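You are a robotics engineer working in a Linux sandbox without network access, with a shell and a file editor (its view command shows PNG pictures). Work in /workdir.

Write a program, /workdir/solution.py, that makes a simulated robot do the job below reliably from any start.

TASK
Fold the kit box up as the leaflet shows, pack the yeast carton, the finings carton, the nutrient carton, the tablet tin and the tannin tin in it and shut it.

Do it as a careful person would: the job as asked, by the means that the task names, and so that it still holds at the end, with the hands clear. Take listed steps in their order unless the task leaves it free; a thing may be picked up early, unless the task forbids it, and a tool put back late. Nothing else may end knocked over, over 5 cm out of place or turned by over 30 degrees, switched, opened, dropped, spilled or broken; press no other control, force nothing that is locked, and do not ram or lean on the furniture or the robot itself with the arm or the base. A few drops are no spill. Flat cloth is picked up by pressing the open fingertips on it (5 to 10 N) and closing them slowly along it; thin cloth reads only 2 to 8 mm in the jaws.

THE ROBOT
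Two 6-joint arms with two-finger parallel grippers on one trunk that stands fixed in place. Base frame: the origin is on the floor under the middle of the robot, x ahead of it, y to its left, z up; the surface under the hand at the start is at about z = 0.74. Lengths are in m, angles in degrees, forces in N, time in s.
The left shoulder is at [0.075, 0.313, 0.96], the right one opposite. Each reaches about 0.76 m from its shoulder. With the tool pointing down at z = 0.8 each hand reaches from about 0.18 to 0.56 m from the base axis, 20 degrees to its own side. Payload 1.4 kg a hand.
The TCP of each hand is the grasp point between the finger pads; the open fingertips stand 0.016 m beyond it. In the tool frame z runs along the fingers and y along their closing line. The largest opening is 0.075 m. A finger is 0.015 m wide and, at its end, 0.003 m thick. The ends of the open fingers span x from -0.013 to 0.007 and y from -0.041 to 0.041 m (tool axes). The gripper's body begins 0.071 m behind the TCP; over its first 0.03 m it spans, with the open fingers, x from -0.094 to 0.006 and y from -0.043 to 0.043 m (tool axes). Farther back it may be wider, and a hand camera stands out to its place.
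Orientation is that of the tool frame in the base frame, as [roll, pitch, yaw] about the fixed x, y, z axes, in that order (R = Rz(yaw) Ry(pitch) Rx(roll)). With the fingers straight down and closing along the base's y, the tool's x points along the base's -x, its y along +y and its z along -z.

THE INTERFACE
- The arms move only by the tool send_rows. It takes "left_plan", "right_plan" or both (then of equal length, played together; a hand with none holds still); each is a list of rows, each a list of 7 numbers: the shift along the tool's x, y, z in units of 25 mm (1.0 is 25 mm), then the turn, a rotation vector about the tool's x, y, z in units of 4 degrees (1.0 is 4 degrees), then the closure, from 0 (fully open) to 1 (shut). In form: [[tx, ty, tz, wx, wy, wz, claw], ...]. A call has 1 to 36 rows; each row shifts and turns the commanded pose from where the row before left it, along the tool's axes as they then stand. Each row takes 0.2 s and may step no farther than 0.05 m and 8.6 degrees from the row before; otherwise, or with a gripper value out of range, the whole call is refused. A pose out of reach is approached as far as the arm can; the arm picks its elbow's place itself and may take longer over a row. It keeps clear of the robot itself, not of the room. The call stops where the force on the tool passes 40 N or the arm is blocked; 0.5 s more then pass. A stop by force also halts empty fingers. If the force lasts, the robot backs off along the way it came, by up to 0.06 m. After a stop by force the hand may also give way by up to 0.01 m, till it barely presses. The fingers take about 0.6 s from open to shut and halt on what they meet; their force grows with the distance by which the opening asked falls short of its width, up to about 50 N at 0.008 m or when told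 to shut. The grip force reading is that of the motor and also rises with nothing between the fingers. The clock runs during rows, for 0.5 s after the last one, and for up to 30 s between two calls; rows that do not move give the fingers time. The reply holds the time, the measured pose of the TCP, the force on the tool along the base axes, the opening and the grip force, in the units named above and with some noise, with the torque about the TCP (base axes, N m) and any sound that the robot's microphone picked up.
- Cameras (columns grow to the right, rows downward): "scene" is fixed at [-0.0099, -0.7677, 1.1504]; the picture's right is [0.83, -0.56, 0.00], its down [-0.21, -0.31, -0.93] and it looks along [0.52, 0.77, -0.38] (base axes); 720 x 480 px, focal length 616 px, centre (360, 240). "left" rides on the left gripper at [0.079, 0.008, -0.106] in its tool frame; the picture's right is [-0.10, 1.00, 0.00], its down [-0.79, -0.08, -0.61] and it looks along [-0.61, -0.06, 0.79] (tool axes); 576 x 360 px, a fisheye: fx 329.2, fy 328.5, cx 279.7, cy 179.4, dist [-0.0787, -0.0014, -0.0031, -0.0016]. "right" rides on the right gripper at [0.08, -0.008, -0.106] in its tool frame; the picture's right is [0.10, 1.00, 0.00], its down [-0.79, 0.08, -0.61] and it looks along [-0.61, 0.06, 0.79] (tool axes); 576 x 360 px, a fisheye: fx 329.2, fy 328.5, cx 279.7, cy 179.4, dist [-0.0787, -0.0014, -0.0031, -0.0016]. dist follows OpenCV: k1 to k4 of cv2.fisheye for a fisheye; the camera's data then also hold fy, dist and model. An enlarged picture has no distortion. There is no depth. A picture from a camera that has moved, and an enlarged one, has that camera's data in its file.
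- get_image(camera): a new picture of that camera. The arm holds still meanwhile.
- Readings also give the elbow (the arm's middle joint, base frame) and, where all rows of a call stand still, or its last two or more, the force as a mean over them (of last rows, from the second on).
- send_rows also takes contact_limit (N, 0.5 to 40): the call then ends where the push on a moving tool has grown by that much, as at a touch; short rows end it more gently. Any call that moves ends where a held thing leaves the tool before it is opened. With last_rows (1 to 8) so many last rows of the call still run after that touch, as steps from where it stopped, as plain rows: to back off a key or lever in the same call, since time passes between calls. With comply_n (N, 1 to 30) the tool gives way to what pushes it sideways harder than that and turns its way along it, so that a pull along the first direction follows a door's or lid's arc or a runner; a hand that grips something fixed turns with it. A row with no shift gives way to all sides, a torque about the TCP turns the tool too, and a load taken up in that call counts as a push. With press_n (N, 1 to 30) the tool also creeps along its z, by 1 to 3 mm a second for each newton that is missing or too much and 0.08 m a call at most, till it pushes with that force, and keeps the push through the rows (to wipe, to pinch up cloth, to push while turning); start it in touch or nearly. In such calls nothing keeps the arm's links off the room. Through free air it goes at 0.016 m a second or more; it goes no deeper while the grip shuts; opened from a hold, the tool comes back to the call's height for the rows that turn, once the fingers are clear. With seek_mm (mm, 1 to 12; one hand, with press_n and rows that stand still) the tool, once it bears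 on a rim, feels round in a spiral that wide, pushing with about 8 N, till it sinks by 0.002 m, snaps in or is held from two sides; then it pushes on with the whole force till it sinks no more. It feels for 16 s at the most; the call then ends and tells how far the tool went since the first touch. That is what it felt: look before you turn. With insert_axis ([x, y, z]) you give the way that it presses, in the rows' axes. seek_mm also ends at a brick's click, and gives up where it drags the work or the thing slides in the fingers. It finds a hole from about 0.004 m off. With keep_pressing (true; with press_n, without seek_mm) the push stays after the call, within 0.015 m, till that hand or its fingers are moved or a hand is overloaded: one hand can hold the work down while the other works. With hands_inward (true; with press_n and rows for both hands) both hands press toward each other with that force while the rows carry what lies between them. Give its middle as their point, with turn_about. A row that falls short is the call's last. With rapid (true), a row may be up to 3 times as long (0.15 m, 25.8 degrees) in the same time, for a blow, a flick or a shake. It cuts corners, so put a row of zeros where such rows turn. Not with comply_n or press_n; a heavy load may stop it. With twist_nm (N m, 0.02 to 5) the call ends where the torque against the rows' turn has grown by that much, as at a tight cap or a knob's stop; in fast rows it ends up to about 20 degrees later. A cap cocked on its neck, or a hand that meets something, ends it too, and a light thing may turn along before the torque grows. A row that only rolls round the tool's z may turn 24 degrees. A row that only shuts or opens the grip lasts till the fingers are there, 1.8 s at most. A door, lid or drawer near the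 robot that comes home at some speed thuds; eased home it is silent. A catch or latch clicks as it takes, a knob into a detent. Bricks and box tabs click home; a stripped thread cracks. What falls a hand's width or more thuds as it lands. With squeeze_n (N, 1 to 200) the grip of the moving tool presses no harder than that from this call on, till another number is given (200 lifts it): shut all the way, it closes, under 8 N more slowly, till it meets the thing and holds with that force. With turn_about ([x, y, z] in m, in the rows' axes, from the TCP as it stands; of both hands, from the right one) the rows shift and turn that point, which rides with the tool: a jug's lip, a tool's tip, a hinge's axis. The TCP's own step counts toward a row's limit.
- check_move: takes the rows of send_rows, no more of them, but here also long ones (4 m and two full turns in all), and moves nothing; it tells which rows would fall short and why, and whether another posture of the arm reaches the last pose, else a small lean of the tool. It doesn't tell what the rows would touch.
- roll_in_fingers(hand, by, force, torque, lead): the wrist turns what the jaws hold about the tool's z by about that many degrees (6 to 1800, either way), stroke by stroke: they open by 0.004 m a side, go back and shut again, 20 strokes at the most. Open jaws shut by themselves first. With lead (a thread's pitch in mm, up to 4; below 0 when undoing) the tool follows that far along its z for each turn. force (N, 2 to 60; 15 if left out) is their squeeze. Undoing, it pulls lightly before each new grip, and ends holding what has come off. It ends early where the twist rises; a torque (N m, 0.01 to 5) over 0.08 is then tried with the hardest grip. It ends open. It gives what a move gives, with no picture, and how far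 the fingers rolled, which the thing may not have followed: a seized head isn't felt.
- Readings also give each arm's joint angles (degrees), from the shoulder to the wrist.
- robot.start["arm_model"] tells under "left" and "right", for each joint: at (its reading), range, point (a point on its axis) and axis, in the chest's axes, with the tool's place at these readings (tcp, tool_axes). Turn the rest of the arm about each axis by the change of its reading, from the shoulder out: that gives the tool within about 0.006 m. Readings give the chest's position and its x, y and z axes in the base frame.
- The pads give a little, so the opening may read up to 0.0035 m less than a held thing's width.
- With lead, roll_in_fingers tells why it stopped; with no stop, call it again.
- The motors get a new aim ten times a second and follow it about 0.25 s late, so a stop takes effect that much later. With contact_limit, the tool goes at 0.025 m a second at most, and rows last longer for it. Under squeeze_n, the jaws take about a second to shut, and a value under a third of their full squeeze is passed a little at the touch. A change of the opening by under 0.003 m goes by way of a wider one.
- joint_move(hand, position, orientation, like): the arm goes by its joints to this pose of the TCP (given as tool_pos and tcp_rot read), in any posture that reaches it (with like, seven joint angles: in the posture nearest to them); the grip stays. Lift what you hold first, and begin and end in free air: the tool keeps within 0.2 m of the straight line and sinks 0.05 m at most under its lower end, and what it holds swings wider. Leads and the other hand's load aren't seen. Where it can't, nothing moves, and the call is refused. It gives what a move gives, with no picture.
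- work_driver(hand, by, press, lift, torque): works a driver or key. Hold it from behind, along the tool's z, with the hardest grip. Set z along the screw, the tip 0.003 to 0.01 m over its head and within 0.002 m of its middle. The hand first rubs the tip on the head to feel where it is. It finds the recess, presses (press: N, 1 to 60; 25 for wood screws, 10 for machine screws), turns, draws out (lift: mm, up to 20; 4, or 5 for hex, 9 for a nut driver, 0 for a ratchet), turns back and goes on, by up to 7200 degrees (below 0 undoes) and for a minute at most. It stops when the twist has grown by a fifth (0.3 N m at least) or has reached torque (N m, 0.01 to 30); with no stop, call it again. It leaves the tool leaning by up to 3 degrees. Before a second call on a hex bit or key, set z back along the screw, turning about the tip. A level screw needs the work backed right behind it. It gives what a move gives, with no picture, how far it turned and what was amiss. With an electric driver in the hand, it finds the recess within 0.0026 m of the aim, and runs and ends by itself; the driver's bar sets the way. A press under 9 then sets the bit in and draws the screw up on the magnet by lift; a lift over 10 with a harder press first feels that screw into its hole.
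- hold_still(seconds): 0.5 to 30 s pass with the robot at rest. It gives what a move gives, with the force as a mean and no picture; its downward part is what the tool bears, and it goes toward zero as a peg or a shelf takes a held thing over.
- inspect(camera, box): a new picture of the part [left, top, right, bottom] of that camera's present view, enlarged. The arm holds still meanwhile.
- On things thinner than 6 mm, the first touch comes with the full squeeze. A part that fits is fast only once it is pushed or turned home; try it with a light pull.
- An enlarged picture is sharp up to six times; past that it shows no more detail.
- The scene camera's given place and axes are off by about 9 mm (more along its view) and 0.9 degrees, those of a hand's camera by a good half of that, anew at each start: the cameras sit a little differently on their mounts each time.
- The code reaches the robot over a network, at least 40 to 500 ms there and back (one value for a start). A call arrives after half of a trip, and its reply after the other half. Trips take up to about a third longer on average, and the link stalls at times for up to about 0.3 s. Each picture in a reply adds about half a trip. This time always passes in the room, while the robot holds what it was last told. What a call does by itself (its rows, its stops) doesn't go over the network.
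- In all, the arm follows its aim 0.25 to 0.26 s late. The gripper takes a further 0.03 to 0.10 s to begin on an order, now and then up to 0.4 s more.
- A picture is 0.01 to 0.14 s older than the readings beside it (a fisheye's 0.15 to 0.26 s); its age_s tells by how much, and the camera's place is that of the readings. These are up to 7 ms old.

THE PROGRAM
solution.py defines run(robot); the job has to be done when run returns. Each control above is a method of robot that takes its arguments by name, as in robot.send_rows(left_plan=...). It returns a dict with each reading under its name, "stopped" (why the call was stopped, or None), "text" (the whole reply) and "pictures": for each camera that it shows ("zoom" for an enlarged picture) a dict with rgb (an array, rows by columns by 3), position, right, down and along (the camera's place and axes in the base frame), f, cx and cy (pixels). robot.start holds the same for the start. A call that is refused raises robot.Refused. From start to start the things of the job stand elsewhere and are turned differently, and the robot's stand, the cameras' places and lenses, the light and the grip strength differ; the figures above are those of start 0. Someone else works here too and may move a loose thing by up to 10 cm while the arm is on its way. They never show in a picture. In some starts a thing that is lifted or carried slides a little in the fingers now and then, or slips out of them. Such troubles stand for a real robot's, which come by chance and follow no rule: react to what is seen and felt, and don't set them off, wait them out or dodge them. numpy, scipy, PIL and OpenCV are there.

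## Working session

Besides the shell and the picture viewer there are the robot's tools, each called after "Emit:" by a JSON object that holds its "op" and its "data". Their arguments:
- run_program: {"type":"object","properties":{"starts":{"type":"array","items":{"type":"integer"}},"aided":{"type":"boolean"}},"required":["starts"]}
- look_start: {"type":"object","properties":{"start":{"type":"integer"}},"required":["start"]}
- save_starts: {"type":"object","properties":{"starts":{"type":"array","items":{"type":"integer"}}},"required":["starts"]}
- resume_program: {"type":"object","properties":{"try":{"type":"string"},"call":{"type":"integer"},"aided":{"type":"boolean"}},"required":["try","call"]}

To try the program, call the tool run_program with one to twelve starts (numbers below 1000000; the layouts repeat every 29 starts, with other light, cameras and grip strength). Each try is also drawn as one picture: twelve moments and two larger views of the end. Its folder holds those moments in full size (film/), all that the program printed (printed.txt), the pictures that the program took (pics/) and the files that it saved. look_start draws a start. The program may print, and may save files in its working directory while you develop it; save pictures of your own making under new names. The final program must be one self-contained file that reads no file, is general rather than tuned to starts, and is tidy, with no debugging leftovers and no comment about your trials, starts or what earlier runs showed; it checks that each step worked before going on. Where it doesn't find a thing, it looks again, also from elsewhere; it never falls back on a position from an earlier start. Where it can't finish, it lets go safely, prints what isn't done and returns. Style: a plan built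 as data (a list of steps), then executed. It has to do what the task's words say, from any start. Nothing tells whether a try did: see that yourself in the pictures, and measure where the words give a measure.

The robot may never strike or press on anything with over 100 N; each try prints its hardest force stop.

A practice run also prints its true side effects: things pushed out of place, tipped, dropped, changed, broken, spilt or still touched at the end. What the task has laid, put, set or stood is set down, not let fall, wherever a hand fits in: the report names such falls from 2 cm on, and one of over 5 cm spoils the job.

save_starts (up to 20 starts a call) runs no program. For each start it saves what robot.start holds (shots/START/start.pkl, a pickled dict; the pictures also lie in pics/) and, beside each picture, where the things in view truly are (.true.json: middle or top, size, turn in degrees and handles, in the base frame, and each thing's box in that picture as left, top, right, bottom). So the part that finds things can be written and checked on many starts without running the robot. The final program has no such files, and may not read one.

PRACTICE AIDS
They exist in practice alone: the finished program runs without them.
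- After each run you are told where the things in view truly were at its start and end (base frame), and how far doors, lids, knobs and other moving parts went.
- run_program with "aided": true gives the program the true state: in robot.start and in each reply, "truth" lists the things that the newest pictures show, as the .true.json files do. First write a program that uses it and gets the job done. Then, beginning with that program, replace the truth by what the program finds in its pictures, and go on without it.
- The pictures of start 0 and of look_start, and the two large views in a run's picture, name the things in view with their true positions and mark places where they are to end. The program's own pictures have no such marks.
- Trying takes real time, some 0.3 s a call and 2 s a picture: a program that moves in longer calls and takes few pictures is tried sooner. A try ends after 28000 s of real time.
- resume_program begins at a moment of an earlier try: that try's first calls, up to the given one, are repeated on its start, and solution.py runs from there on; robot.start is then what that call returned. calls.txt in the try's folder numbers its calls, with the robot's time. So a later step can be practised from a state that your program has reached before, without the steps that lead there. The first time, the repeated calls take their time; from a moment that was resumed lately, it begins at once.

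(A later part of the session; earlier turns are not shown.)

```bash
cd /workdir/dev; sed -n 420,760p steps.py
```

```text
    def sight(self, arm, hinges, earlier):
        """A sighting of the box that shows these hinges well, from another side than the earlier ones."""
        box, blockers = self.box, self.cloud(self.other(arm))[0]
        middles = [apply(box.panel(name), [*np.mean(PANELS[name][3], 0), 0]) for name in hinges or ['floor']]
        target = 0.6 * np.mean(middles, 0) + 0.4 * apply(box.frame(), [0, 0, 0.02])

        def worth(cameras):
            apart = [np.linalg.norm(cameras[:, :3, 3] - sighting.camera[:3, 3], axis=1) for sighting in earlier]
            return view_worth(box, hinges, arm.lens, cameras, blockers) + 7 * np.min(apart + [np.full(len(cameras), 0.22)], 0)
        return Sighting(*self.view(arm, target, (0.27, 0.33), worth), self.cloud(arm)[0], blockers)

    def locate(self, arm, expected=()):
        """Look at the box from two or more places, till its place and its angles are sure; expected holds those just worked on."""
        box, sightings = self.box, []
        box.angles.update(expected)
        before, hinges = copy.deepcopy(box), [name for name in expected if name not in box.fixed]
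        for count in range(1, 6):
            sightings.append(self.sight(arm, hinges, sightings))
            if count > 1:
                fit, sure = fit_box(before, sightings, expected)
                box.place = fit.place
                box.angles.update(zip(HINGES, fit.angles))
                self.robot.say('fit', fit.agreement, sure, fit.doubtful())
                hinges = fit.doubtful() or hinges
                if sure and not fit.doubtful() or count > 3 and fit.agreement > 0.33:
                    break

    # ---- moving the box to where the arms work well
    def motions(self):
        """Shifts and turns of the box that keep it on the free table, and what each costs."""
        centre, points = self.box.frame()[:3, 3], footprint(self.box)
        steps = np.array(list(itertools.product(np.arange(-0.14, 0.15, 0.02), np.arange(-0.12, 0.25, 0.03), range(-40, 41, 10))))
        turns = Rotation.from_euler('z', steps[:, 2:], degrees=True).as_matrix()
        motions = np.tile(np.eye(4), (len(steps), 1, 1))
        motions[:, :3, :3], motions[:, :3, 3] = turns, centre + steps * [1, 1, 0] - turns @ centre
        moved = points @ turns.transpose(0, 2, 1) + motions[:, None, :3, 3]
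        now, end = self.room.margin(points).min(), self.room.margin(moved).min(1)
        fits = (end >= min(now, 0.01)) & (self.room.margin((moved + points) / 2).min(1) >= min(now, 0.01) - 0.005)
        fits &= centre[0] + steps[:, 0] >= min(centre[0], self.room.edge + 0.085)
        length, beyond = np.linalg.norm(steps * [1, 1, 0.002], axis=1), np.maximum(0, self.room.edge + 0.01 - moved[..., 0].min(1))
        cost = np.where(length > 1e-6, 0.03 + 0.2 * length, 0.0) + 2 * np.maximum(0, 0.03 - end) + 0.7 * beyond
        return motions[fits], cost[fits]

    def arrange(self, *needs):
        """Move the box, if need be more than once, to where all needs are best met; each need is a list of options."""
        first = inv(self.box.frame())

        def rate(motions):
            moved = motions @ self.box.frame() @ first
            return np.min([np.max([option.rate(self.room, moved) for option in need], 0) for need in needs], 0)
        for enough in (0.07, 0.02, -0.02):
            if rate(np.eye(4)[None])[0] > enough and self.room.margin(footprint(self.box)).min() > enough / 9:
                return
            grips = [grip for grip in self.slide_options() + self.drag_options() if grip.rate(self.room)[0] + grip.cost > -0.05]
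            if not grips:
                return
            motions, cost = self.motions()
            turned = motions[:, 0, 0] < 0.999
            holds = np.array([np.minimum(grip.rate(self.room, motions), grip.rate(self.room)) - 9 * turned * (grip.how['move'] == self.drag)
                              for grip in grips])
            chosen = np.argmax(np.minimum(rate(motions), np.where(holds.max(0) > -0.15, holds.max(0) + 0.12, -9)) - cost)
            self.robot.say('arrange', rate(np.eye(4)[None]), rate(motions[[chosen]]), (apply(motions[chosen], self.box.frame()[:3, 3]) - self.box.frame()[:3, 3]) * 1000, np.degrees(rotvec(motions[chosen][:3, :3])[2]))
            if np.allclose(motions[chosen], np.eye(4)):
                return
            grip, motion = grips[np.argmax(holds[:, chosen])], motions[chosen]
            self.park(self.other(grip.arm))
            grip.how['move'](grip, motion)
            self.box.set_frame(motion @ self.box.frame())
            self.locate(grip.arm)

    def slide_options(self):
        """Ways to move the box by a side wall that stands free of the lid."""
        return [Option(arm, [backed(way, 0.04), way], self.box, (name,), abs(lean) / 1000, move=self.slide)
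                for name in ('side+', 'side-') if self.box.angles[name] > 50 and self.lid_angle() < 80
                for arm, side, lean in itertools.product(self.arms, (1, -1), (0, -30, 30))
                for way in [wall_grip(self.box, name, 0.0, side, lean)]]

    def drag_options(self):
        """Ways to shift the empty box with the open fingertips pressed on its floor."""
        if self.box.angles['back'] > 25:
            return []
        flat = max(self.box.angles['side+'], self.box.angles['side-']) < 50
        ways = [Way(self.box.frame() @ hand([x, 0.055 if flat else 0.015, CARD], -UP, turn(UP, yaw) @ [1, 0, 0]), 0.07 if flat else 0.05)
                for x, yaw in itertools.product((0.0, -0.04, 0.04), range(0, 360, 90 if flat else 45))]
        return [Option(arm, [lifted(way, 0.04), way], self.box, (), 0.0 if flat else 0.12, move=self.drag) for arm in self.arms for way in ways]

    def drag(self, grip, motion):
        arm, mover, (above, way) = grip.arm, self.mover, grip.ways
        self.travel(arm, above)
        mover.line(arm, lifted(way, 0.006), 0.012, free=True)
        start, end = Way(way.tool, way.opening, -6 * UP), Way(motion @ way.tool, way.opening, -6 * UP)
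        mover.follow(arm, [lifted(way, 0.002), Way(way.tool, way.opening, -3 * UP), start])
        shift = (end.tool - start.tool)[:3, 3]
        start.force = end.force = start.force + 2 * shift / (np.linalg.norm(shift) + 0.005)
        mover.follow(arm, between(start, end, 0.008, 2.5), rest=3)
        self.let_up(arm)

    def take_wall(self, grip):
        arm, (above, way) = grip.arm, grip.ways[:2]
        self.travel(arm, above)
        self.mover.line(arm, way, 0.012, free=True)
        self.mover.trim(arm, 0.002)
        self.squeeze(arm, Way(way.tool, 0.0), 20)

    def leave_wall(self, arm, way):
        self.mover.follow(arm, [way], rest=4)
        self.mover.line(arm, backed(way, 0.05), free=True)

    def slide(self, grip, motion):
        arm, mover, way = grip.arm, self.mover, grip.ways[1]
        self.take_wall(grip)
        start, end = Way(lifted(way, 0.003).tool, 0.0), Way(motion @ lifted(way, 0.003).tool, 0.0)
        mover.follow(arm, [start] + between(start, end, 0.01, 3), rest=2)
        mover.trim(arm, 0.003, 1)
        self.leave_wall(arm, Way(motion @ way.tool, way.opening))

    # ---- folding a flap with one hand
    def flap_options(self, name):
        options = []
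        for arm, along, side, lean in itertools.product(self.arms, FLAPS[name][1], (1, -1), (42, 36, 30) if name == 'top' else (49, 42, 35)):
            if name in ('top', 'front') and along * side < 0:
                continue
            c = Crease(self.box, name, along, side)
            ways = [c.way(0, 0.06, lift=0.045), c.way(-6, 0.06), c.way(lean + 2, 0.045), c.way(lean, 0.003)]
            if name == 'front':
                c.pin = -0.014
                ways = [c.way(0, FULL_OPENING, lift=0.06), c.way(-6, 0.06), c.way(lean + 2, 0.053)]
            elif self.folded(name) > 66:
                c.pin, lean = FLAPS[name][0] + 0.006, min(lean, 42)
                ways[2:] = [c.way(lean - 4, 0.05), c.way(lean - 4, 0.02)]
            touch = {'top': ('top', 'inner'), 'front': ('front', 'top', 'inner', 'front ear+', 'front ear-')}.get(name, (name,))
            kind = (name, arm.side, along, side)
            cost = (42 - lean) / 300 if name == 'top' else (49 - lean) / 140 + abs(along - np.mean(FLAPS[name][1])) / 3
            options.append(Option(arm, ways, self.box, touch, cost + 0.012 * self.tried[kind], crease=c, lean=lean, kind=kind))
        return options

    def squeeze(self, arm, way, force):
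        self.mover.follow(arm, [way], rest=6, squeeze_n=force)

    def stroke(self, arm, name, crease, lean):
        """Grip a flap between its edge and its crease, and lean the hand toward the parent panel."""
        mover, length, rest = self.mover, FLAPS[name][0], self.folded(name)
        flat, reach = rest < 20, length * np.cos(np.radians(rest))
        crease.frame, crease.level, crease.pin = self.box.frame(), 0.0, 0.009
        wide = reach + crease.pin + 0.008 + min(rest, 30) / 10000
        if name == 'front':
            crease.pin, wide = -0.014, FULL_OPENING
            mover.line(arm, crease.way(-2.8, wide, lift=0.014), free=True)
            crease.pin = 0.011
        mover.line(arm, crease.way(-2.8, wide, lift=0.007), 0.006, free=True)
        mover.trim(arm)
        mover.follow(arm, [crease.way(-2.8, wide, lift=0.003), crease.way(-2.8, wide, lift=0.001)]
                     + [crease.way(-2.8, wide, force, 0.4) for force in (3, 3, 6, 12)])
        press, share = (21, 0.8 if name == 'front' else 0.45) if flat else (14, 0.7)
        crease.pin, crease.level, tilt = crease.measure(arm)
        arm.rebase(crease.way(tilt, wide))
        mover.follow(arm, [crease.way(tilt, wide, press, share)])
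        press -= np.clip(arm.force[2] - press - 1, 0, 6)
        crease.pin, ask = 0.003, reach - (0.005 if name == 'top' and flat else 0.007 if rest < 25 else 0.01)
        self.squeeze(arm, crease.way(tilt, reach - 0.002, press, share, pull=2 * flat, ask=ask), 20)
        while flat and arm.opening > reach + 0.001 and share > 0.2:
            share -= 0.16
            mover.follow(arm, [crease.way(tilt, reach - 0.002, press, share, ask=ask)], rest=3)
        leaned = 0
        crease.pin, span = crease.measure(arm)[0], arm.opening
        if not flat or span > reach - 0.0055:
            leaned = min(lean, FLAPS[name][2] - np.degrees(np.arccos(min(1, span / length))))
            mover.follow(arm, [crease.way(tilt, span, press, 0.8, pull=2 * flat, ask=ask)]
                         + [crease.way(tilt + t, span, press - t * (press - 10) / 50, 1, pull=2 * flat, ask=ask)
                            for t in np.linspace(2, leaned + 3, 10)])
        if name not in ('top', 'front') and rest > 16:
            leaned, ask = self.close_on(arm, name, crease, leaned, lean, ask)
        (crease.pin, height, tilt), span = crease.measure(arm), arm.opening
        if span < 0.006:
            back, held = -6, arm.tool()
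            mover.follow(arm, [Way(crease.turned(t - tilt) @ held, 0.0, -3 * UP) for t in np.linspace(tilt, back, 8)])
        else:
            back = max(0.0, leaned - 22 - rest / 3)
            mover.follow(arm, [crease.way(t, span, 6, ask=ask) for t in np.linspace(leaned, back, 7)])
        crease.level = max(crease.level, min(crease.measure(arm)[1], 0.02))
        crease.pin, wide = crease.measure(arm)[0], span + 0.024
        crease.pin += 0.008
        mover.follow(arm, [crease.way(back, span + (wide - span) * s, lift=lift, ask=min(wide, FULL_OPENING))
                           for s, lift in ((0.4, 0.002), (1, 0.006), (1, 0.012))]
                     + [crease.way(back * (1 - s), wide, lift=0.012 + 0.036 * s, ask=min(wide, FULL_OPENING)) for s in (0.25, 0.5, 0.75, 1)])

    def close_on(self, arm, name, crease, leaned, lean, ask):
        """Close the jaws step by step, so that the outer one sweeps the flap up; returns the hand's lean and the opening asked."""
        length, _, farthest = FLAPS[name]
        crease.pin = crease.measure(arm)[0]
        while arm.opening > 0.005:
            span, held, ask = arm.opening, ask, max(0.0, min(ask - 0.004, arm.opening - 0.012))
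            crease.pin += 0.001
            tilts = np.linspace(leaned, min(lean, farthest - np.degrees(np.arccos(ask / length))), 4)[1:]
            if tilts[-1] < leaned:
                self.mover.follow(arm, [crease.way(t, span, 9, ask=held) for t in tilts])
            leaned = tilts[-1]
            self.squeeze(arm, crease.way(leaned + 1, max(0.003, ask + 0.003), 9, ask=ask), 30)
            if arm.opening > span - 0.004:
                break
        return leaned, ask

    def overfold(self, arm, name, crease, lean):
        """Pin the parent panel well inside the crease and close the jaws, so that the flap goes far past upright."""
        mover, length, rest = self.mover, FLAPS[name][0], self.folded(name)
        crease.frame, crease.level, crease.pin = self.box.frame(), 0.0, length + 0.007
        tilts = np.linspace(14, max(14, crease.sweeping(length, rest, lean)[0] - 6), 20)
        pins = (0.072 - length * np.cos(np.radians(rest - tilts))) / np.cos(np.radians(tilts))
        tilt = tilts[(pins >= crease.pin) | (tilts == tilts[0])][-1]
        crease.pin = min(crease.pin, pins[tilts == tilt][0])
        mover.line(arm, crease.way(0, FULL_OPENING, lift=0.06), free=True)
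        mover.follow(arm, [crease.way(tilt * s, FULL_OPENING, lift=0.006 + 0.054 * (1 - s)) for s in np.linspace(0.15, 1, 7)], free=True)
        mover.follow(arm, [crease.way(tilt, FULL_OPENING, lift=0.002)] + [crease.way(tilt, FULL_OPENING, force) for force in (3, 8, 14)])
        crease.pin = crease.measure(arm)[0]

        def holding(fold):
            return crease.way(*crease.sweeping(length, fold, lean), np.interp(fold, [110, 150], [14, 22]), np.interp(fold, [120, 165], [1, 0.4]))
        first = next(fold for fold in np.arange(rest + 5, 122, 3) if fold > 112 or crease.sweeping(length, fold, lean)[1] < FULL_OPENING)
        if mover.follow(arm, between(mover.here(arm), holding(first)) + [holding(fold) for fold in np.linspace(first, 122, 4)[1:]], squeeze_n=25):
            mover.follow(arm, [holding(122)] * 2)
        crease.pin = crease.measure(arm)[0]
        for fold in (145, 160, 170):
            self.squeeze(arm, holding(fold), 25)
        crease.pin = crease.measure(arm)[0]
        mover.follow(arm, [crease.way(t, min(span, FULL_OPENING), 5) for t, span in
                           [crease.sweeping(length, fold, lean) for fold in (135, 115, 95)] + [(22, FULL_OPENING), (15, FULL_OPENING)]]
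                     + [crease.way(15 * (1 - s), FULL_OPENING, lift=0.06 * s) for s in (0.1, 0.25, 0.5, 0.75, 1)])

    def folded(self, name):
        return self.box.angles[name] + (self.box.angles['inner'] if name == 'top' else 0)

    def fold_flap(self, name, least):
        """Crease a flap, stroke by stroke, till it rests at this angle or more."""
        for _ in range(16):
            rest = self.folded(name)
            if rest > least:
                return True
            self.arrange(self.flap_options(name))
            option = self.best(self.flap_options(name))
            arm, crease, lean = option.arm, option.how['crease'], option.how['lean']
            self.robot.say(name, option.how['kind'], lean, option.rate(self.room))
            self.make_way(option)
            self.travel(arm, option.ways[0])
            if rest > 66:
                self.overfold(arm, name, crease, lean)
                least, expected = least - 1, max(rest, 88)
            else:
                self.stroke(arm, name, crease, lean)
                expected = max(rest, min(rest + 15 if rest < 16 else 75, 0.55 * FLAPS[name][2]))
            self.locate(arm, {'top': expected - self.box.angles['inner'], 'inner': self.box.angles['inner']} if name == 'top' else {name: expected})
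            if self.folded(name) < rest + 3:
                self.tried[option.how['kind']] += 1
                least -= rest > least - 6
        return False

    def fold_sides(self, least):
        """The side wall that is the easier to get at comes first; the box can then be moved by it."""
        names = sorted(('side+', 'side-'), key=lambda name: -self.best(self.flap_options(name)).rate(self.room)[0])
        return all(self.fold_flap(name, least) for name in names)

    def squaring_options(self, name):
        options = []
        for arm, along, side, tilt in itertools.product(self.arms, (0.0, -0.025, 0.025), (1, -1), (6, 20)):
            c = Crease(self.box, name, along, side)
            c.pin = 0.032
            options.append(Option(arm, [c.way(tilt, FULL_OPENING, lift=0.06), c.way(tilt, FULL_OPENING), c.way(tilt, 0.035)],
                                  self.box, (name,), abs(along) + tilt / 1000, crease=c, tilt=tilt))
        return options

    def square_side(self, name, least):
        """Turning its ears in has left the side wall leaning: pin the floor and pinch the wall upright again."""
        mover, length = self.mover, FLAPS[name][0]
        for attempt in range(3):
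            if self.box.angles[name] > least - 4 * attempt:
                break
            self.arrange(self.squaring_options(name))
            option = self.best(self.squaring_options(name))
            arm, crease, tilt = option.arm, option.how['crease'], option.how['tilt']
            self.robot.say('square', name, arm.side, tilt, option.rate(self.room))
            self.make_way(option)
            self.travel(arm, option.ways[0])
            mover.line(arm, crease.way(tilt, FULL_OPENING, lift=0.006), 0.012, free=True)
            mover.follow(arm, [crease.way(tilt, FULL_OPENING, lift=0.002)] + [crease.way(tilt, FULL_OPENING, force) for force in (3, 8, 14)])
            crease.pin = crease.measure(arm)[0]
            span = crease.pin * np.cos(np.radians(tilt)) + length * np.cos(np.radians(94 - tilt)) - 0.0015
            spans = np.linspace(FULL_OPENING, span, 7)
            mover.follow(arm, [crease.way(tilt, s, 16) for s in spans] + [crease.way(tilt, span, 16, ask=max(0.0, span - 0.008))], rest=4, squeeze_n=12)
            mover.follow(arm, [crease.way(tilt, s, 6) for s in spans[::-1]]
                         + [crease.way(tilt, FULL_OPENING, lift=lift) for lift in (0.002, 0.01, 0.03, 0.06)])
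            self.locate(arm, {name: 82})
        return self.box.angles[name] > least - 14

    # ---- work for two hands
    def arm_at(self, end):
        """The arm on whose side the box's back (1) or front (-1) lies."""
        return self.left if end * np.cos(self.box.place[2]) > 0 else self.right

    def hold_options(self, end, points, holds=HOLDS):
        arm, options = self.arm_at(end), []
        for point, (lean, swing, side) in itertools.product(points, holds):
            away, kind = turn(UP, swing if arm is self.left else -swing) @ [0, end, 0], (arm.side, lean, swing, side)
            options.append(Option(arm, hold_ways(self.box, point, away, lean, side), self.box, (), lean / 5000 + 0.04 * self.tried[kind],
                                  0.007, kind=kind))
        best = max(option.cap - option.cost for option in options)
        return [option for option in options if option.cap - option.cost > best - 0.1]

    def hold_down(self, hold, force, above=0.012):
        """Press the shut fingertips on the flat card; tells whether they got there."""
        def at(lift, press=0.0):
            return Way(lifted(hold.ways[-1], lift).tool, 0.0, [0, 0, -press])
        arm = hold.arm
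        self.robot.say('hold', hold.how, hold.cap, apply(inv(self.box.frame()) @ hold.ways[-1].tool, [0, 0, TIP]) * 1000)
        self.make_way(hold)
        self.travel(arm, at(above))
        stopped = self.mover.follow(arm, [at(lift) for lift in np.arange(above - 0.006, 0.004, -0.006)]
                                    + [at(0.002), at(0, 3), at(0, 3), at(0, force / 2), at(0, force)], rest=2)
        if not stopped and abs(arm.force[2] - force) > 3:
            self.mover.follow(arm, [at(0, 2 * force - arm.force[2])], rest=2)
        miss = apply(arm.tool(), [0, 0, TIP]) - apply(hold.ways[-1].tool, [0, 0, TIP])
        if stopped or miss[2] > 0.009 or np.linalg.norm(miss) > 0.022:
            self.robot.say('hold failed', miss * 1000)
            self.tried[hold.how.get('kind')] += 1
            self.let_up(arm)
            self.locate(arm)
            return False
        return True

    def let_up(self, arm):
        here = arm.tool()
        away = unit(UP - here[:3, 2])
        self.mover.follow(arm, [Way(pose(position=away * lift) @ here, arm.asked) for lift in (0.004, 0.012, 0.03, 0.05, 0.07)])

    def ear_options(self, name, flat):
        """Ways for the arm at the ear's end of the box to turn it."""
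        options, end = [], PANELS[name][2][1]
        spans = ((90, 150), (90, 90), (150, 150), (45, 45)) if flat else ((0, 90), (25, 90), (0, 55), (25, 55))
        for side, (rank, turns), lean in itertools.product((1, -1), enumerate(spans), (0, 20, 32, 41)):
            how = (flat, side, turns, lean * end)
            options.append(Option(self.arm_at(end), ear_ways(self.box, name, *how, True), self.box, (name, PANELS[name][0])[:1 + flat],
                                  rank / 80 + lean / 700 + 0.03 * self.tried[name, how], how=how))
        return options
```

```bash
cd /workdir/dev; sed -n 760,1180p steps.py
```

```text
        return options

    def turn_ear(self, name, least=62):
        """One hand holds the floor down, the other sweeps the ear in."""
        flat = least > 70

        def holds():
            return self.hold_options(-PANELS[name][2][1], [(0, y) for y in (-0.055, -0.025, 0.0, 0.025, 0.055)])
        for attempt in range(6):
            if self.box.angles[name] > least - 2 * attempt:
                return True
            self.arrange([Pairs(holds(), self.ear_options(name, flat))])
            hold, work = self.best_pair(holds(), self.ear_options(name, flat))
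            arm = work.arm
            self.robot.say(name, arm.side, work.how['how'], work.cap)
            if not self.hold_down(hold, 18):
                continue
            self.tried[name, work.how['how']] += 1
            self.travel(arm, work.ways[0])
            ways = ear_ways(self.box, name, *work.how['how'])
            self.mover.line(arm, ways[1], 0.012, free=True)
            self.mover.follow(arm, ways[2:8])
            self.mover.follow(arm, ways[8:-6])
            self.mover.follow(arm, ways[-6:])
            self.let_up(hold.arm)
            self.park(hold.arm)
            self.locate(arm, {name: 93 if flat else 68})
        return self.box.angles[name] > least - 10

    def front_options(self, hinge, rest, ends):
        """Ways for the arm before the box to get a finger under a wall; ends gives the poses that follow."""
        options = []
        for side, along in itertools.product((1, -1), (0.0, -0.025, 0.025) if hinge == -END_Y else (-0.045, -0.03, 0.03, 0.045)):
            front = Front(self.box, along, side, hinge)
            options.append(Option(self.arm_at(-1), front.nearing(rest)[::2] + ends(front), self.box,
                                  ('inner', 'top', 'front', 'front ear+', 'front ear-'), abs(along) * (hinge == -END_Y), front=front))
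        return options

    def pulling_options(self):
        return [Option(self.arm_at(-1), [inner_grip(self.box, along, side, give, front, 0.03) for front in (0, 52)], self.box,
                       ('inner', 'top', 'front'), abs(along) + (give - 0.2) / 4, how=(along, side, give))
                for side, along, give in itertools.product((1, -1), (0.0, -0.025, 0.025), (0.2, 0.45))]

    def pull_front(self):
        """Lift the front wall off the table by the inner wall that stands on it."""
        mover, work, rest = self.mover, self.best(self.pulling_options()), self.box.angles['front']
        arm = work.arm
        self.robot.say('pull', work.how, work.rate(self.room))

        def grip(*how):
            return inner_grip(self.box, *work.how['how'], *how)
        self.travel(arm, backed(grip(rest, 0.036), 0.04))
        mover.line(arm, grip(rest, 0.036), 0.01, free=True)
        self.squeeze(arm, grip(rest), 45)
        mover.follow(arm, [grip(front, 0.0, np.interp(front, [rest, 20], [2, 5.5])) for front in np.linspace(rest + 3, 54, 13)], rest=2)
        mover.follow(arm, [grip(front, 0.0, (front - 30) / 6) for front in np.linspace(50, 30, 6)] + [grip(30, 0.036)], rest=4)
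        mover.line(arm, backed(grip(30, 0.036), 0.04), free=True)
        self.locate(arm, {'front': 28, 'top': self.box.angles['top'], 'inner': self.box.angles['inner']})

    def steer(self, arm, front, goal):
        """Correct the push by how far the wall is off its goal; returns the wall's angle."""
        angle, radius = front.measure(arm)
        front.push = np.clip(front.push + (angle - goal) * 0.1, -5, 5)
        self.robot.say('   goal', goal, 'est', angle, 'r', radius * 1000, 'push', front.push)
        return angle

    def hold_for(self, places, holds, works, *needs):
        """The arm behind the box holds the card down at one of the places, for one of the works; returns that work, or None."""
        self.arrange([Pairs(self.hold_options(1, places, holds), works())], *needs)
        hold, work = self.best_pair(self.hold_options(1, places, holds), works())
        return work if self.hold_down(hold, 20) else None

    def push_up(self, work, rest, goal):
        """Get a finger under the wall and push it up to the goal."""
        arm, front, angle = work.arm, work.how['front'], rest
        front.frame = self.box.frame()
        self.robot.say('push up', front.along, front.camera_side)
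        self.travel(arm, front.nearing(rest)[0])
        for way in front.nearing(rest)[1:]:
            self.mover.line(arm, way, 0.01, free=True)
        for mark in np.arange(goal, rest + 12, -13)[::-1]:
            self.mover.follow(arm, [front.raising(a, rest) for a in np.linspace(angle, mark, int((mark - angle) / 4) + 2)[1:]])
            angle = mark
            self.steer(arm, front, mark)
        for _ in range(2):
            if self.steer(arm, front, goal) < goal - 5:
                self.mover.follow(arm, [front.raising(goal, rest)] * 2)
        return arm, front

    def crease_top(self, least):
        """Bend the crease at the front wall's top; a push square to the inner wall leaves that wall's own crease as it is."""
        for attempt in range(4):
            if self.folded('top') > least - 2 * attempt or not self.fold_flap('top', 13):
                break
            rest, goal = self.folded('top'), 118 + 3 * attempt
            work = self.hold_for([(x, -0.106) for x in (0.0, 0.01, -0.01)], [hold for hold in HOLDS if not hold[2] or hold[0] > 30],
                                 lambda: self.front_options(TOP_Y, rest, lambda front: [front.raising(80, rest), front.raising(goal, rest)]))
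            if not work:
                continue
            arm, front = self.push_up(work, rest, goal)
            front.push = 0.0
            self.mover.follow(arm, [front.raising(angle, 70) for angle in np.linspace(goal, 58, 10)] + front.nearing(55)[1::-1])
            self.let_up(self.other(arm))
            self.park(self.other(arm))
            self.locate(arm, {'top': 64 - self.box.angles['inner'], 'inner': self.box.angles['inner']})
        return self.folded('top') > least - 8

    def roll_front(self):
        """Raise the front wall, roll its inner wall in and lock the tabs."""
        angles = self.box.angles

        def works():
            return self.front_options(-END_Y, max(angles['front'], 25), lambda front: [front.rolling(front.STEEP), front.rolling(30), front.clasping(0.015, 0.02)])
        for attempt in range(7):
            if 'front' in self.box.fixed or attempt > 2 and not self.fold_flap('front', 15):
                break
            work = self.hold_for([(0, y) for y in (-0.015, 0.005, 0.025, 0.05)], HOLDS, works, *[self.pulling_options()] * int(angles['front'] < 15))
            if not work:
                continue
            if angles['front'] < 15:
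                self.pull_front()
            if angles['front'] < 15:
                self.let_up(self.other(work.arm))
                continue
            arm, front = work.arm, work.how['front']
            if angles['front'] > 78 and self.folded('top') > 155:
                self.travel(arm, front.astride(0.018, 0.04, 0.075))
                self.mover.line(arm, front.astride(0.018, 0.04, 0.02), 0.01)
                locked = self.lock_front(arm, front)
            else:
                self.mover.clicks = 0
                self.push_up(work, angles['front'], front.UPRIGHT)
                locked = self.straddle(arm, front) and self.lock_front(arm, front)
            height = front.height(arm)
            self.mover.follow(arm, [front.astride(0.012, opening, height) for opening in [arm.opening + 0.004] * 3 + [0.034 if locked else 0.06] * 3])
            self.let_up(self.other(arm))
            self.mover.line(arm, front.astride(0.012, arm.asked, 0.09), free=True)
            self.park(self.other(arm))
            if locked:
                self.box.fixed |= {'front', 'top', 'front ear+', 'front ear-'}
            self.locate(arm, ROLLED if locked else {'front': 48, 'top': 55, 'inner': 50})
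        return 'front' in self.box.fixed

    def straddle(self, arm, front):
        """Roll the inner wall in, till the hand stands astride the doubled wall."""
        mover = self.mover

        def move(way):
            steps = between(mover.here(arm), way, 0.005, 4)
            mover.follow(arm, [Way(step.tool, way.opening, way.force) for step in steps + steps[-1:]], squeeze_n=25)
        for lean in (front.STEEP, 48, 38, 28, 17, 6):
            move(front.rolling(lean))
            if arm.opening > arm.asked + 0.006:
                return False
            self.steer(arm, front, front.UPRIGHT)
        for _ in range(5):
            for press in (0, 3, 6):
                move(front.rolling(5, front.radius - 0.02, press))
                self.steer(arm, front, front.UPRIGHT + 3)
                if front.height(arm) < 0.026:
                    return True
            for opening in (0.024, 0.02, 0.016):
                self.squeeze(arm, front.way((0.002, front.height(arm)), 2, opening, (front.push / 3, -10)), 45)
                if front.height(arm) < 0.046 - opening / 2:
                    return True
            front.push /= 2
            mover.follow(arm, [front.way((0.008, front.height(arm) + 0.003), 5, opening) for opening in (0.016, 0.016, 0.024, 0.028)])
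        return False

    def lock_front(self, arm, front):
        """One hand holds the rolled wall shut and strokes it down; if need be, the other presses on its top till the tabs click."""
        mover, other = self.mover, self.other(arm)

        def stroke(force):
            wide, top = arm.opening + 0.004 * (arm.asked < arm.opening - 0.002), 0.016 if arm.opening < 0.02 else 0.022
            mover.follow(arm, [front.clasping(front.height(arm), wide)] * 2 + [front.clasping(top, wide, 8 * (front.height(arm) > top))] * 3)
            self.squeeze(arm, front.clasping(top, 0.0), force)
            if mover.clicks < 2:
                mover.follow(arm, [front.clasping(height, 0.0, 15) for height in np.linspace(top, 0.004, 5)[1:]], rest=3)
                mover.follow(arm, [front.clasping(front.height(arm), 0.0, 2)])
        for force in (12, 22, 50, 50):
            if mover.clicks < 2 and (force < 50 or arm.opening > 0.0125):
                stroke(force)
        if mover.clicks < 2 and arm.opening < 0.017:
            self.let_up(other)
            self.press_ridge(other, front, stroke)
        return mover.clicks >= 2

    def ridge_options(self, arm, alongs, behind, reach=0.0):
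        """Ways to lay a finger across the rolled wall's top, from behind it (1) or from before it (-1)."""
        options = []
        for along, swing, (lean, camera) in itertools.product(alongs, (0, 20, -20), ((55, 90), (55, -90), (46, 90), (46, -90), (36, 0))):
            slant = turn(UP, swing + 90 - 90 * behind) @ turn([-1, 0, 0], lean)
            tool = hand(np.zeros(3), slant @ -UP, slant @ turn(UP, camera) @ [0, -1, 0])
            edges = finger_edges(tool, 0.0)
            onward = behind * edges[:, 1]
            lowest = edges[np.argmax(onward - 2 * edges[:, 2] - (onward > onward[edges[:, 2].argmin()] + 0.013 + reach))]
            way = Way(self.box.frame() @ pose(position=[along, 0.005 - END_Y + 0.001 * behind, 0.0545] - lowest) @ tool, 0.0)
            options.append(Option(arm, [lifted(way, 0.015), way], self.box, ('front', 'top', 'inner', 'front ear+', 'front ear-'),
                                  abs(swing) / 1000 + (lean == 46) * 0.03))
        return options

    def press_ridge(self, arm, front, stroke):
        """Press the rolled wall's top down, at one place after another across it, while the other hand strokes it."""
        mover, beside, options = self.mover, self.cloud(self.other(arm)), []
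        for along, swing, lean in itertools.product((0.06, 0.074), (0, 20, -20), (34, 40)):
            slant = turn(UP, swing) @ turn([-1, 0, 0], lean)
            way = Way(self.box.frame() @ hand([along * front.camera_side, 0.005 - END_Y, 0.058], slant @ -UP, slant @ [0, -1, 0]), 0.0)
            options.append(Option(arm, [lifted(way, 0.012), way], self.box, ('front', 'top', 'inner', 'front ear+', 'front ear-'), abs(swing) / 1000 + lean / 2000))
        ridge = max(options, key=lambda o: min(o.rate(self.room)[0], self.room.apart(self.room.postures(arm, o.ways)[1], beside) + 0.1 - o.cost))
        self.robot.say('ridge', ridge.rate(self.room), self.room.apart(self.room.postures(arm, ridge.ways)[1], beside), ridge.cost)
        onward = self.box.frame()[:3, :3] @ [0, -1, 0]

        def at(reach, lift=0.0, press=0.0):
            return Way(pose(position=reach * onward + lift * UP) @ ridge.ways[1].tool, 0.0, press * (0.2 * onward - UP))
        mover.line(arm, at(-0.04, 0.035), free=True)
        for reach, force in ((0.005, 10), (0.0, 10), (0.009, 14), (-0.004, 10), (0.003, 7)):
            mover.line(arm, at(reach, 0.01), 0.012, free=True)
            mover.trim(arm, 0.002)
            mover.follow(arm, [at(reach, 0.005), at(reach), at(reach, 0, 3), at(reach, 0, 3), at(reach, 0, 7)], rest=2)
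            if arm.tool()[2, 3] > at(reach, -0.013).tool[2, 3]:
                mover.follow(arm, [at(reach, 0, press) for press in (12, 17, 22)], rest=3)
                if mover.clicks < 2:
                    stroke(force)
            mover.follow(arm, [at(reach, 0, 10), at(reach, 0, 4), at(reach), at(reach, 0.01)])
            if mover.clicks >= 2:
                break

    # ---- the lid
    def floor_holds(self):
        return self.hold_options(-1, [(0, y) for y in (0.0, 0.02, 0.035)])

    def pushing_options(self, marks):
        options = []
        for camera, swing in itertools.product((60, -60, 90, -90, 120, -120), (0, -20, 20, -40, 40)):
            lid = Lid(self.box, camera, swing)
            ways = lid.nearing(*marks(lid)[0][:3]) + [lid.way(*mark) for mark in marks(lid)]
            option = Option(self.arm_at(1), ways, self.box, ('back', 'lid', 'flap', 'wing+', 'wing-', 'back ear+', 'back ear-', 'side+', 'side-'),
                            abs(swing) / 1000 + abs(abs(camera) - 90) / 1000, lid=lid, marks=marks)
            option.keep_off([Slab(self.box.frame(), [-1, -1, -1], [1, 1, 0])])
            options.append(option)
        return options

    def push_lid(self, option):
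        arm, lid = option.arm, option.how['lid']
        self.robot.say('push', option.rate(self.room), option.cost, lid.camera, lid.swing)
        self.travel(arm, option.ways[0])
        marks = option.how['marks'](lid)
        for way in lid.nearing(*marks[0][:3])[1:]:
            self.mover.line(arm, way, 0.012, free=True)
        for pair in zip(marks, marks[1:]):
            self.mover.follow(arm, lid.path(*pair))
        return marks[-1]

    def raise_back(self):
        """One hand holds the floor down, the other gets under the lid and pushes the back wall upright."""
        angles, hold = self.box.angles, None
        for _ in range(7):
            if angles['back'] > 32:
                break
            flat = self.lid_angle() < 8
            marks = Lid.prising if flat else Lid.raising
            if hold is None:
                self.arrange(self.floor_holds(), self.pushing_options(marks))
                hold = self.best(self.floor_holds())
                if not self.hold_down(hold, 20):
                    hold = None
                    continue
            work = self.best(self.pushing_options(marks))
            arm, lid = work.arm, work.how['lid']
            back = [(18, 12, lid.FOOT, 0)] if flat else [(65, 10, 0.09, 0), (46, 3, lid.FAR, 0)]
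            self.mover.follow(arm, lid.path(self.push_lid(work), *back))
            for way in lid.nearing(*back[-1][:3])[::-1]:
                self.mover.line(arm, way, free=True)
            self.locate(arm, {'back': 14 if flat else 42, 'lid': 5})
        if hold:
            self.let_up(hold.arm)
        return angles['back'] > 32

    def ridge_holds(self):
        holds = self.ridge_options(self.arm_at(-1), (0.0, -0.03, 0.03), -1)
        for hold in holds:
            hold.keep_off([Slab(self.box.panel('flap', back=90, lid=55), [-WING_X, FLAP_Y, 0], [WING_X, FLAP_END, CARD])])
        return holds

    def tuck_options(self):
        options = []
        for along, side in itertools.product((0.0, -0.02, 0.02), (1, -1)):
            tuck = Tuck(self.box, along, side)
            options.append(Option(self.arm_at(-1), [lifted(tuck.way(0, 0.02), 0.04), tuck.way(0.4), tuck.way(1), tuck.seated(0.02)],
                                  self.box, HINGES, abs(along), tuck=tuck))
        return options

    def lower_lid(self):
        """One hand holds the front wall down while the other pushes the lid over, till its wings are inside the box."""
        self.arrange(self.ridge_holds(), self.pushing_options(Lid.shutting), self.tuck_options())
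        hold, work = self.best(self.ridge_holds()), self.best(self.pushing_options(Lid.shutting))
        self.robot.say('shut', hold.rate(self.room), work.rate(self.room))
        if not self.hold_down(hold, 16):
            return None
        arm, lid = work.arm, work.how['lid']
        back, angle, radius, push = self.push_lid(work)
        for _ in range(4):
            short = angle - lid.measure(arm)
            self.robot.say('  short', short, push)
            if short < 3:
                break
            push += min(0.2 * short, 2.0)
            self.mover.follow(arm, [lid.way(back, angle, radius, push)], rest=2)
        if short > 5:
            self.let_up(hold.arm)
            return None
        self.mover.follow(arm, [lid.way(90, angle, radius, 5.5)], rest=2)
        self.let_up(hold.arm)
        self.locate(hold.arm, {'back': 90, 'lid': 60, 'flap': self.box.angles['flap']})
        return lid

    def tuck_flap(self, lid):
        """One hand keeps the lid down while the other leads the flap in behind the front wall."""
        mover, work = self.mover, self.best(self.tuck_options())
        arm, tuck, other = work.arm, work.how['tuck'], self.other(work.arm)
        self.robot.say('tuck', work.rate(self.room), tuck.along, tuck.camera_side)
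        tuck.take()
        self.travel(arm, lifted(tuck.way(0, 0.02), 0.04))
        mover.line(arm, tuck.way(0, 0.012), 0.012, free=True)
        mover.trim(arm, 0.002)
        mover.line(arm, tuck.way(0), 0.004)

        def both(ways, shares, pushes):
            holds = [lid.way(90, max(58, tuck.lid(share) - 2), lid.NEAR, 5, push) for share, push in zip(shares, pushes)]
            mover.send({hand: hand.aims(rows + rows[-1:]) for hand, rows in ((arm, ways), (other, holds))})

        def carry(shares):
            both([tuck.way(share) for share in shares], shares, [tuck.stage(share)[2].real for share in shares])
            short = tuck.measure(arm)[0] - tuck.stage(shares[-1])[0]
            self.robot.say('   share', shares[-1], 'short', short * 1000, 'elev', tuck.measure(arm)[1], tuck.stage(shares[-1])[1], tuck.more)
            tuck.more = np.clip(tuck.more + 250 * short, -4, 5)
            return short
        marks = (0, 0.2, 0.4, 0.56, 0.68)
        for a, b in zip(marks, marks[1:]):
            short = carry(np.linspace(a, b, 6)[1:])
        for _ in range(3):
            if short > 0.003:
                short = carry([marks[-1]] * 2)
        carry(np.linspace(marks[-1], 1, 7)[1:])
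        ways = between(tuck.way(1), tuck.seated(0.02), 0.002)
        both(ways, [1] * len(ways), np.linspace(tuck.stage(1)[2].real, 0, len(ways) + 1)[1:])
        mover.follow(other, [lid.way(90, 78, radius, off=off) for radius, off in ((lid.NEAR, 0.003), (lid.NEAR, 0.012), (0.07, 0.02), (lid.TOP, 0.015))])
        mover.follow(other, [lid.way(90, angle, lid.TOP, push) for angle, push in ((76, 0), (78, 1), (80, 3), (81, 5))], rest=2)
        steps = ((0.017, 2, 82, 5), (0.013, 3, 83, 5), (0.008, 3, 84, 5), (0.002, 3, 84, 6), (-0.005, 2, 85, 6), (-0.015, 0, 85, 6), (-0.04, 0, 85, 6))
        mover.send({arm: arm.aims([tuck.seated(depth, pull) for depth, pull, _, _ in steps + steps[-1:]]),
                    other: other.aims([lid.way(90, angle, lid.TOP, push) for _, _, angle, push in steps + steps[-1:]])})
        mover.follow(other, [lid.way(90, angle, lid.TOP, push) for angle, push in ((87, 8), (89, 11), (90, 14))], rest=3)
        mover.follow(other, [lid.way(90, 90, lid.TOP, push) for push in (9, 4, 0)])
        self.let_up(other)

    def press_lid(self):
        """Press the tucked lid home, near its front edge; returns the arm that did it."""
        def options():
            top = apply(self.box.panel('lid'), [0, FLAP_Y - 0.025, 0])
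            return [Option(arm, [lifted(way, 0.02), way], self.box, PANELS, lean / 1000)
                    for arm, lean, yaw, side in itertools.product(self.arms, (0, 20, 35), range(0, 360, 45), (1, -1))
                    for slant in [turn(UP, yaw) @ turn([1, 0, 0], lean)] for way in [Way(hand(top, slant @ -UP, slant @ [side, 0, 0]), 0.0)]]
        option = self.best(options())
        arm, (above, way) = option.arm, option.ways
        self.park(self.other(arm))
        self.travel(arm, above)
        down = Way(lifted(way, self.box.table + WALL + CARD - apply(way.tool, [0, 0, TIP])[2]).tool, 0.0, -6 * UP)
        self.mover.follow(arm, between(above, down, 0.005) + [Way(down.tool, 0.0, -press * UP) for press in (10, 14)], rest=3)
        self.mover.follow(arm, [down])
        self.let_up(arm)
        return arm

    def lid_angle(self):
        return self.box.angles['back'] + self.box.angles['lid']

    def shut_lid(self):
        """Lower the lid, tuck its flap in and press it home."""
        box, pressed, pusher = self.box, False, self.arm_at(1)
        for _ in range(9):
            if self.lid_angle() > 176 and pressed:
                return True
            pressed = self.lid_angle() > 160
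            if pressed:
                self.locate(self.press_lid(), SHUT)
                continue
            lid = self.lower_lid()
            if lid:
                self.tuck_flap(lid)
            else:
                self.let_up(pusher)
            box.angles.update(back=60, lid=60, flap=90 if lid else box.angles['flap'])
            self.park(pusher)
            self.locate(self.other(pusher), SHUT if lid else {'back': 50, 'lid': 30})
        return False
```

```bash
cd /workdir/dev; cat arms.py
```

```text
# ---------------------------------------------------------------- arms
TIP = 0.016            # the fingertips' ends lie this far beyond the TCP
FULL_OPENING = 0.075
MOST_LEAD = 0.115      # an aim farther than this from the hand counts as a blocked arm
FLEX = np.radians([0.02, 0.055, 0.03, 0.25, 0.2, 0.0])      # what the joints give, unseen by the motors, for each N m
LINK_MASS = (0.0, 1.2, 0.9, 0.45, 0.4, 0.8)


def read_pose(reply, side):
    rotation = Rotation.from_euler('xyz', reply[side + '_tcp_rot'], degrees=True).as_matrix()
    return pose(rotation, reply[side + '_tool_pos'])


def read_camera(picture):
    axes = np.array([picture['right'], picture['down'], picture['along']], float).T
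    return pose(Rotation.from_matrix(axes).as_matrix(), picture['position'])


def hand(tip, along, camera_side):
    """Tool pose with the fingertips' middle at tip, fingers pointing along, camera toward camera_side."""
    z = unit(along)
    x = unit(np.asarray(camera_side, float) - z * np.dot(camera_side, z))
    return pose(np.array([x, np.cross(z, x), z]).T, np.asarray(tip, float) - TIP * z)


class Way:
    """One row's goal: true tool pose, opening, and the force (base axes) to bear with at a point of the tool."""

    def __init__(self, tool, opening, force=(0, 0, 0), at=(0, 0, TIP)):
        self.tool, self.opening, self.force, self.at = tool, opening, np.array(force, float), np.array(at, float)


class Arm:
    """One arm with its errors: motor readings, joint friction and the camera's seat."""

    def __init__(self, side, start):
        self.side = side
        self.chain = Chain(start['arm_model'][side], pose(np.array(start['chest axes']).T, start['chest position']))
        self.read = self.chain.zero.copy()
        self.aim = self.read.copy()
        self.lean = np.zeros(6)          # the way each joint last moved
        self.friction = np.radians([[0.4, 1.25, 0.75, 1.1, 1.0, 0.75], [0.45, 1.3, 1.4, 1.0, 0.85, 0.85]])
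        self.softness = 1 / np.array([80.0, 80.0, 80.0, 10.0, 10.0, 10.0])
        self.bearing = np.zeros(6)       # how far the aim lies beyond the goal, to bear on something
        self.errors = np.zeros(24)       # joint offsets, sag, play, camera shift, camera turn
        self.seat = inv(read_pose(start, side)) @ read_camera(start['pictures'][side])
        self.lens = {key: value for key, value in start['pictures'][side].items() if key != 'rgb'}
        self.card = None                 # the card's log colour in the hand's camera
        self.take(start)
        self.goal = self.read.copy()
        self.asked = self.opening

    def take(self, reply):
        if self.side + '_tool_pos' not in reply:
            return
        seed = np.radians(reply[self.side + '_joint angles'])[self.chain.used]
        self.read = self.chain.solve(read_pose(reply, self.side), seed, -0.1)[0]
        self.opening, self.grip = reply[self.side + '_opening'], reply[self.side + '_finger_force']
        self.force = np.array(reply.get(self.side + '_mean force', reply[self.side + '_ft_force']))

    def gravity(self, q):
        tool, points, axes = self.chain.frames(q)
        centres = [points[1], (points[1] + points[2]) / 2, (points[2] + points[3]) / 2, points[4], points[5],
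                   apply(tool, [-0.04, 0, -0.09])]
        levers = np.array(centres)[None] - points[:, None]
        moments = np.cross(levers, [0, 0, -9.81]) * (np.triu(np.ones((6, 6))) * LINK_MASS)[..., None]
        return np.einsum('jk,jk->j', axes, moments.sum(1))

    def state(self):
        return self.read.copy(), self.gravity(self.read) - (0, 6.5, 4.8, 0, 0, 0), self.lean.copy()

    @staticmethod
    def correction(state, errors):
        _, load, lean = state
        return errors[:6] + errors[6:12] * load + errors[12:18] * lean

    def mount(self, errors=None):
        errors = self.errors if errors is None else errors
        return pose(self.seat[:3, :3] @ rot(errors[21:24]), self.seat[:3, 3] + errors[18:21])

    def joints(self, state=None, errors=None):
        if state is None:
            return self.joints(self.state()) - self.flex()
        return state[0] + self.correction(state, self.errors if errors is None else errors)

    def flex(self):
        return FLEX * (self.aim - self.read - self.drag()) / self.softness

    def tool(self, state=None, errors=None):
        return self.chain.forward(self.joints(state, errors))

    def camera(self, state=None, errors=None):
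        return self.tool(state, errors) @ self.mount(errors)

    def goal_joints(self):
        return self.joints((self.goal, *self.state()[1:]))

    def solve(self, tool, seed=None, margin=0.03):
        """True joint angles for a true tool pose, and how far they miss it."""
        offset = self.errors[:6]
        chain = self.chain
        low, high = chain.low, chain.high
        chain.low, chain.high = low + offset, high + offset
        out = chain.solve(tool, self.joints() if seed is None else seed, margin)
        chain.low, chain.high = low, high
        return out

    def drag(self):
        return np.where(self.lean > 0, self.friction[0], self.friction[1]) * self.lean

    def aims(self, ways):
        """Motor aims that take the true tool along the ways, friction and contact force allowed for."""
        q, out = self.goal_joints(), []
        for way in ways:
            q, _ = self.solve(way.tool, q)
            load = self.gravity(q) - (0, 6.5, 4.8, 0, 0, 0)
            step = q - self.correction((q, load, self.lean), self.errors) - self.goal
            self.lean = np.clip(self.lean + step / np.radians(0.12), -1, 1)
            self.goal = q - self.correction((q, load, self.lean), self.errors)
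            tool, jac = self.chain.jacobian(q)
            torque = jac.T @ np.r_[way.force, np.cross(tool[:3, :3] @ way.at, way.force)]
            self.bearing = (self.softness + FLEX) * torque
            self.bearing *= min(1.0, MOST_LEAD / (np.linalg.norm(jac[:3] @ (self.bearing + self.drag())) + 1e-9))
            out.append((self.goal + self.drag() + self.bearing, way.opening))
        return out

    def rebase(self, way):
        """Take this way as the present goal; the joints rest, so their friction is as it was."""
        lean = self.lean
        self.aims([way])
        self.lean = lean

    def row(self, aim, opening):
        step = inv(self.chain.forward(self.aim)) @ self.chain.forward(aim)
        self.aim, self.asked = aim, opening
        closure = float(np.clip(1 - opening / FULL_OPENING, 0, 1))
        return [*map(float, step[:3, 3] / 0.025), *map(float, np.degrees(rotvec(step[:3, :3])) / 4), closure]

    def learn_friction(self, moved):
        """After a move in free air: how far each joint that moved stayed behind its aim."""
        for j in np.flatnonzero((np.abs(moved) > np.radians(0.3)) & (moved * self.lean > 0) & (np.abs(self.lean) > 0.99)):
            lag = np.clip((self.aim[j] - self.read[j]) * self.lean[j], 0, np.radians(2.6))
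            self.friction[int(self.lean[j] < 0), j] += 0.7 * (lag - self.friction[int(self.lean[j] < 0), j])


def between(a, b, step=0.02, angle=5.0):
    """Ways from a (left out) to b."""
    distance, turned = gap(a.tool, b.tool)
    count = max(1, int(np.ceil(max(distance / step, turned / angle, abs(a.opening - b.opening) / 0.02))))
    shift = pose(position=(0, 0, TIP))
    return [Way(blend(a.tool @ shift, b.tool @ shift, s) @ inv(shift), a.opening + (b.opening - a.opening) * s,
                a.force + (b.force - a.force) * s, a.at + (b.at - a.at) * s)
            for s in np.arange(1, count + 1) / count]


class Mover:
    """Sends rows to the robot and keeps the arms' state."""

    def __init__(self, robot):
        self.robot = robot
        self.arms = {side: Arm(side, robot.start) for side in ('left', 'right')}
        self.clicks = 0

    @staticmethod
    def short_steps(steps):
        """Split steps, each {arm: (motor aim, opening)}, so that no row is too long."""
        out, last, waiting = [], {arm: arm.aim for arm in steps[0]}, steps[::-1]
        while waiting:
            step = waiting.pop()
            gaps = [gap(arm.chain.forward(last[arm]), arm.chain.forward(aim)) for arm, (aim, _) in step.items()]
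            parts = int(np.ceil(np.max(np.array(gaps) / (0.044, 7.8))))
            if parts > 1:
                waiting += [{arm: (last[arm] + (aim - last[arm]) * share, opening) for arm, (aim, opening) in step.items()}
                            for share in np.arange(parts, 0, -1) / parts]
            else:
                out.append(step)
                last = {arm: aim for arm, (aim, _) in step.items()}
        return out

    def play(self, steps, **options):
        reply = self.robot.send_rows(**{arm.side + '_plan': [arm.row(*step[arm]) for step in steps] for arm in steps[0]}, **options)
        self.clicks += sum(line.count('click') for line in reply['text'].split('\n') if line.startswith('heard'))
        for arm in self.arms.values():
            arm.take(reply)
        return reply

    def send(self, aims, **options):
        """aims: {arm: [(motor aim, opening)]}.  Returns why the robot stopped, or None.

        Card that yields to the jaws is reported as a lost hold, so the rows go on after such a stop.
        """
        count = max(len(v) for v in aims.values())
        steps = self.short_steps([{arm: v[min(k, len(v) - 1)] for arm, v in aims.items()} for k in range(count)])
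        idle = {arm: (arm.aim, arm.asked) for arm in self.arms.values() if arm not in aims}
        holding, lapses = {arm: idle.pop(arm) for arm in list(idle) if arm.bearing.any()}, 0
        while steps:
            reply = self.play(steps[:36], **options)
            trouble = reply['stopped'] or ('out of reach' if 'out of reach' in reply['text'] else None)
            if not trouble:
                steps = steps[36:]
            elif 'left the tool' in trouble and lapses < 4:
                row, lapses = int(re.search(r'row (\d+)', trouble + ' row 1').group(1)), lapses + 1
                self.resume(holding)
                steps = self.short_steps([{**idle, **step} for step in steps[row - 1:] + steps[-1:]])
            else:
                holding = {arm: aim for arm, aim in holding.items() if arm.side not in trouble}
                for arm in self.arms.values() if reply['stopped'] else aims:
                    if arm not in holding:
                        self.reseat(arm, reply)
                if reply['stopped']:
                    self.resume(holding)
                return trouble
        return None

    def resume(self, holding):
        """A stop takes both arms' aims back to where they stand; an arm that held the work down gets its own again, bit by bit."""
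        stopped = True
        for _ in range(8):
            for arm in self.arms.values() if stopped else ():
                arm.aim = arm.read.copy()
            if all(arm.aim is aim for arm, (aim, _) in holding.items()):
                break
            stopped = self.play(self.short_steps([holding])[:1] * 2)['stopped']

    def reseat(self, arm, reply):
        """After a move was cut short, make the arm's present pose its aim again."""
        side = arm.side
        if not reply['stopped']:
            try:
                arm.take(self.robot.joint_move(hand=side, position=reply[side + '_tool_pos'],
                                               orientation=reply[side + '_tcp_rot'], like=reply[side + '_joint angles']))
            except self.robot.Refused:
                return
        arm.aim, arm.goal = arm.read.copy(), arm.read.copy()
        arm.lean, arm.bearing = np.zeros((2, 6))

    def follow(self, arm, ways, rest=1, free=False, **options):
        before, aims = arm.read.copy(), arm.aims(ways)
        stopped = self.send({arm: aims + aims[-1:] * rest}, **options)
        if free and not stopped:
            arm.learn_friction(arm.read - before)
        return stopped

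    def here(self, arm):
        return Way(arm.chain.forward(arm.goal_joints()), arm.asked)

    def line(self, arm, way, step=0.02, angle=5.0, **options):
        return self.follow(arm, between(self.here(arm), way, step, angle), **options)

    def swing(self, arm, q, opening):
        """Free move by the joints to true joint angles q."""
        start = arm.goal_joints()
        distance, turned = gap(arm.chain.forward(start), arm.chain.forward(q))
        count = int(max(np.abs(q - start).max() / np.radians(6), distance / 0.03, turned / 7)) + 1
        shares = np.r_[np.arange(1, count) / count, 1 - 0.35 / count, 1.0]
        return self.follow(arm, [Way(arm.chain.forward(start + (q - start) * s), opening) for s in shares], free=True)

    def trim(self, arm, within=0.001, rounds=2):
        """Nudge the joints that rest off their goal, till the fingertips are where they were sent."""
        for _ in range(rounds):
            miss, before = arm.goal - arm.read, arm.read.copy()
            _, jac = arm.chain.jacobian(arm.read)
            if np.linalg.norm(jac[:3] @ miss) < within and np.abs(miss).max() < np.radians(0.7):
                return
            off = np.abs(miss) * np.maximum(np.linalg.norm(jac[:3], axis=0), 0.08) > within / 2
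            onward = off & (miss * arm.lean > 0) & (np.abs(arm.lean) > 0.99)
            arm.lean = np.where(off, np.sign(miss), arm.lean)
            aim = np.where(onward, arm.aim + miss, np.where(off, arm.goal + 0.9 * arm.drag(), arm.aim))
            self.send({arm: [(aim, arm.asked)] * 2})
            arm.learn_friction((arm.read - before) * off * 3)
```

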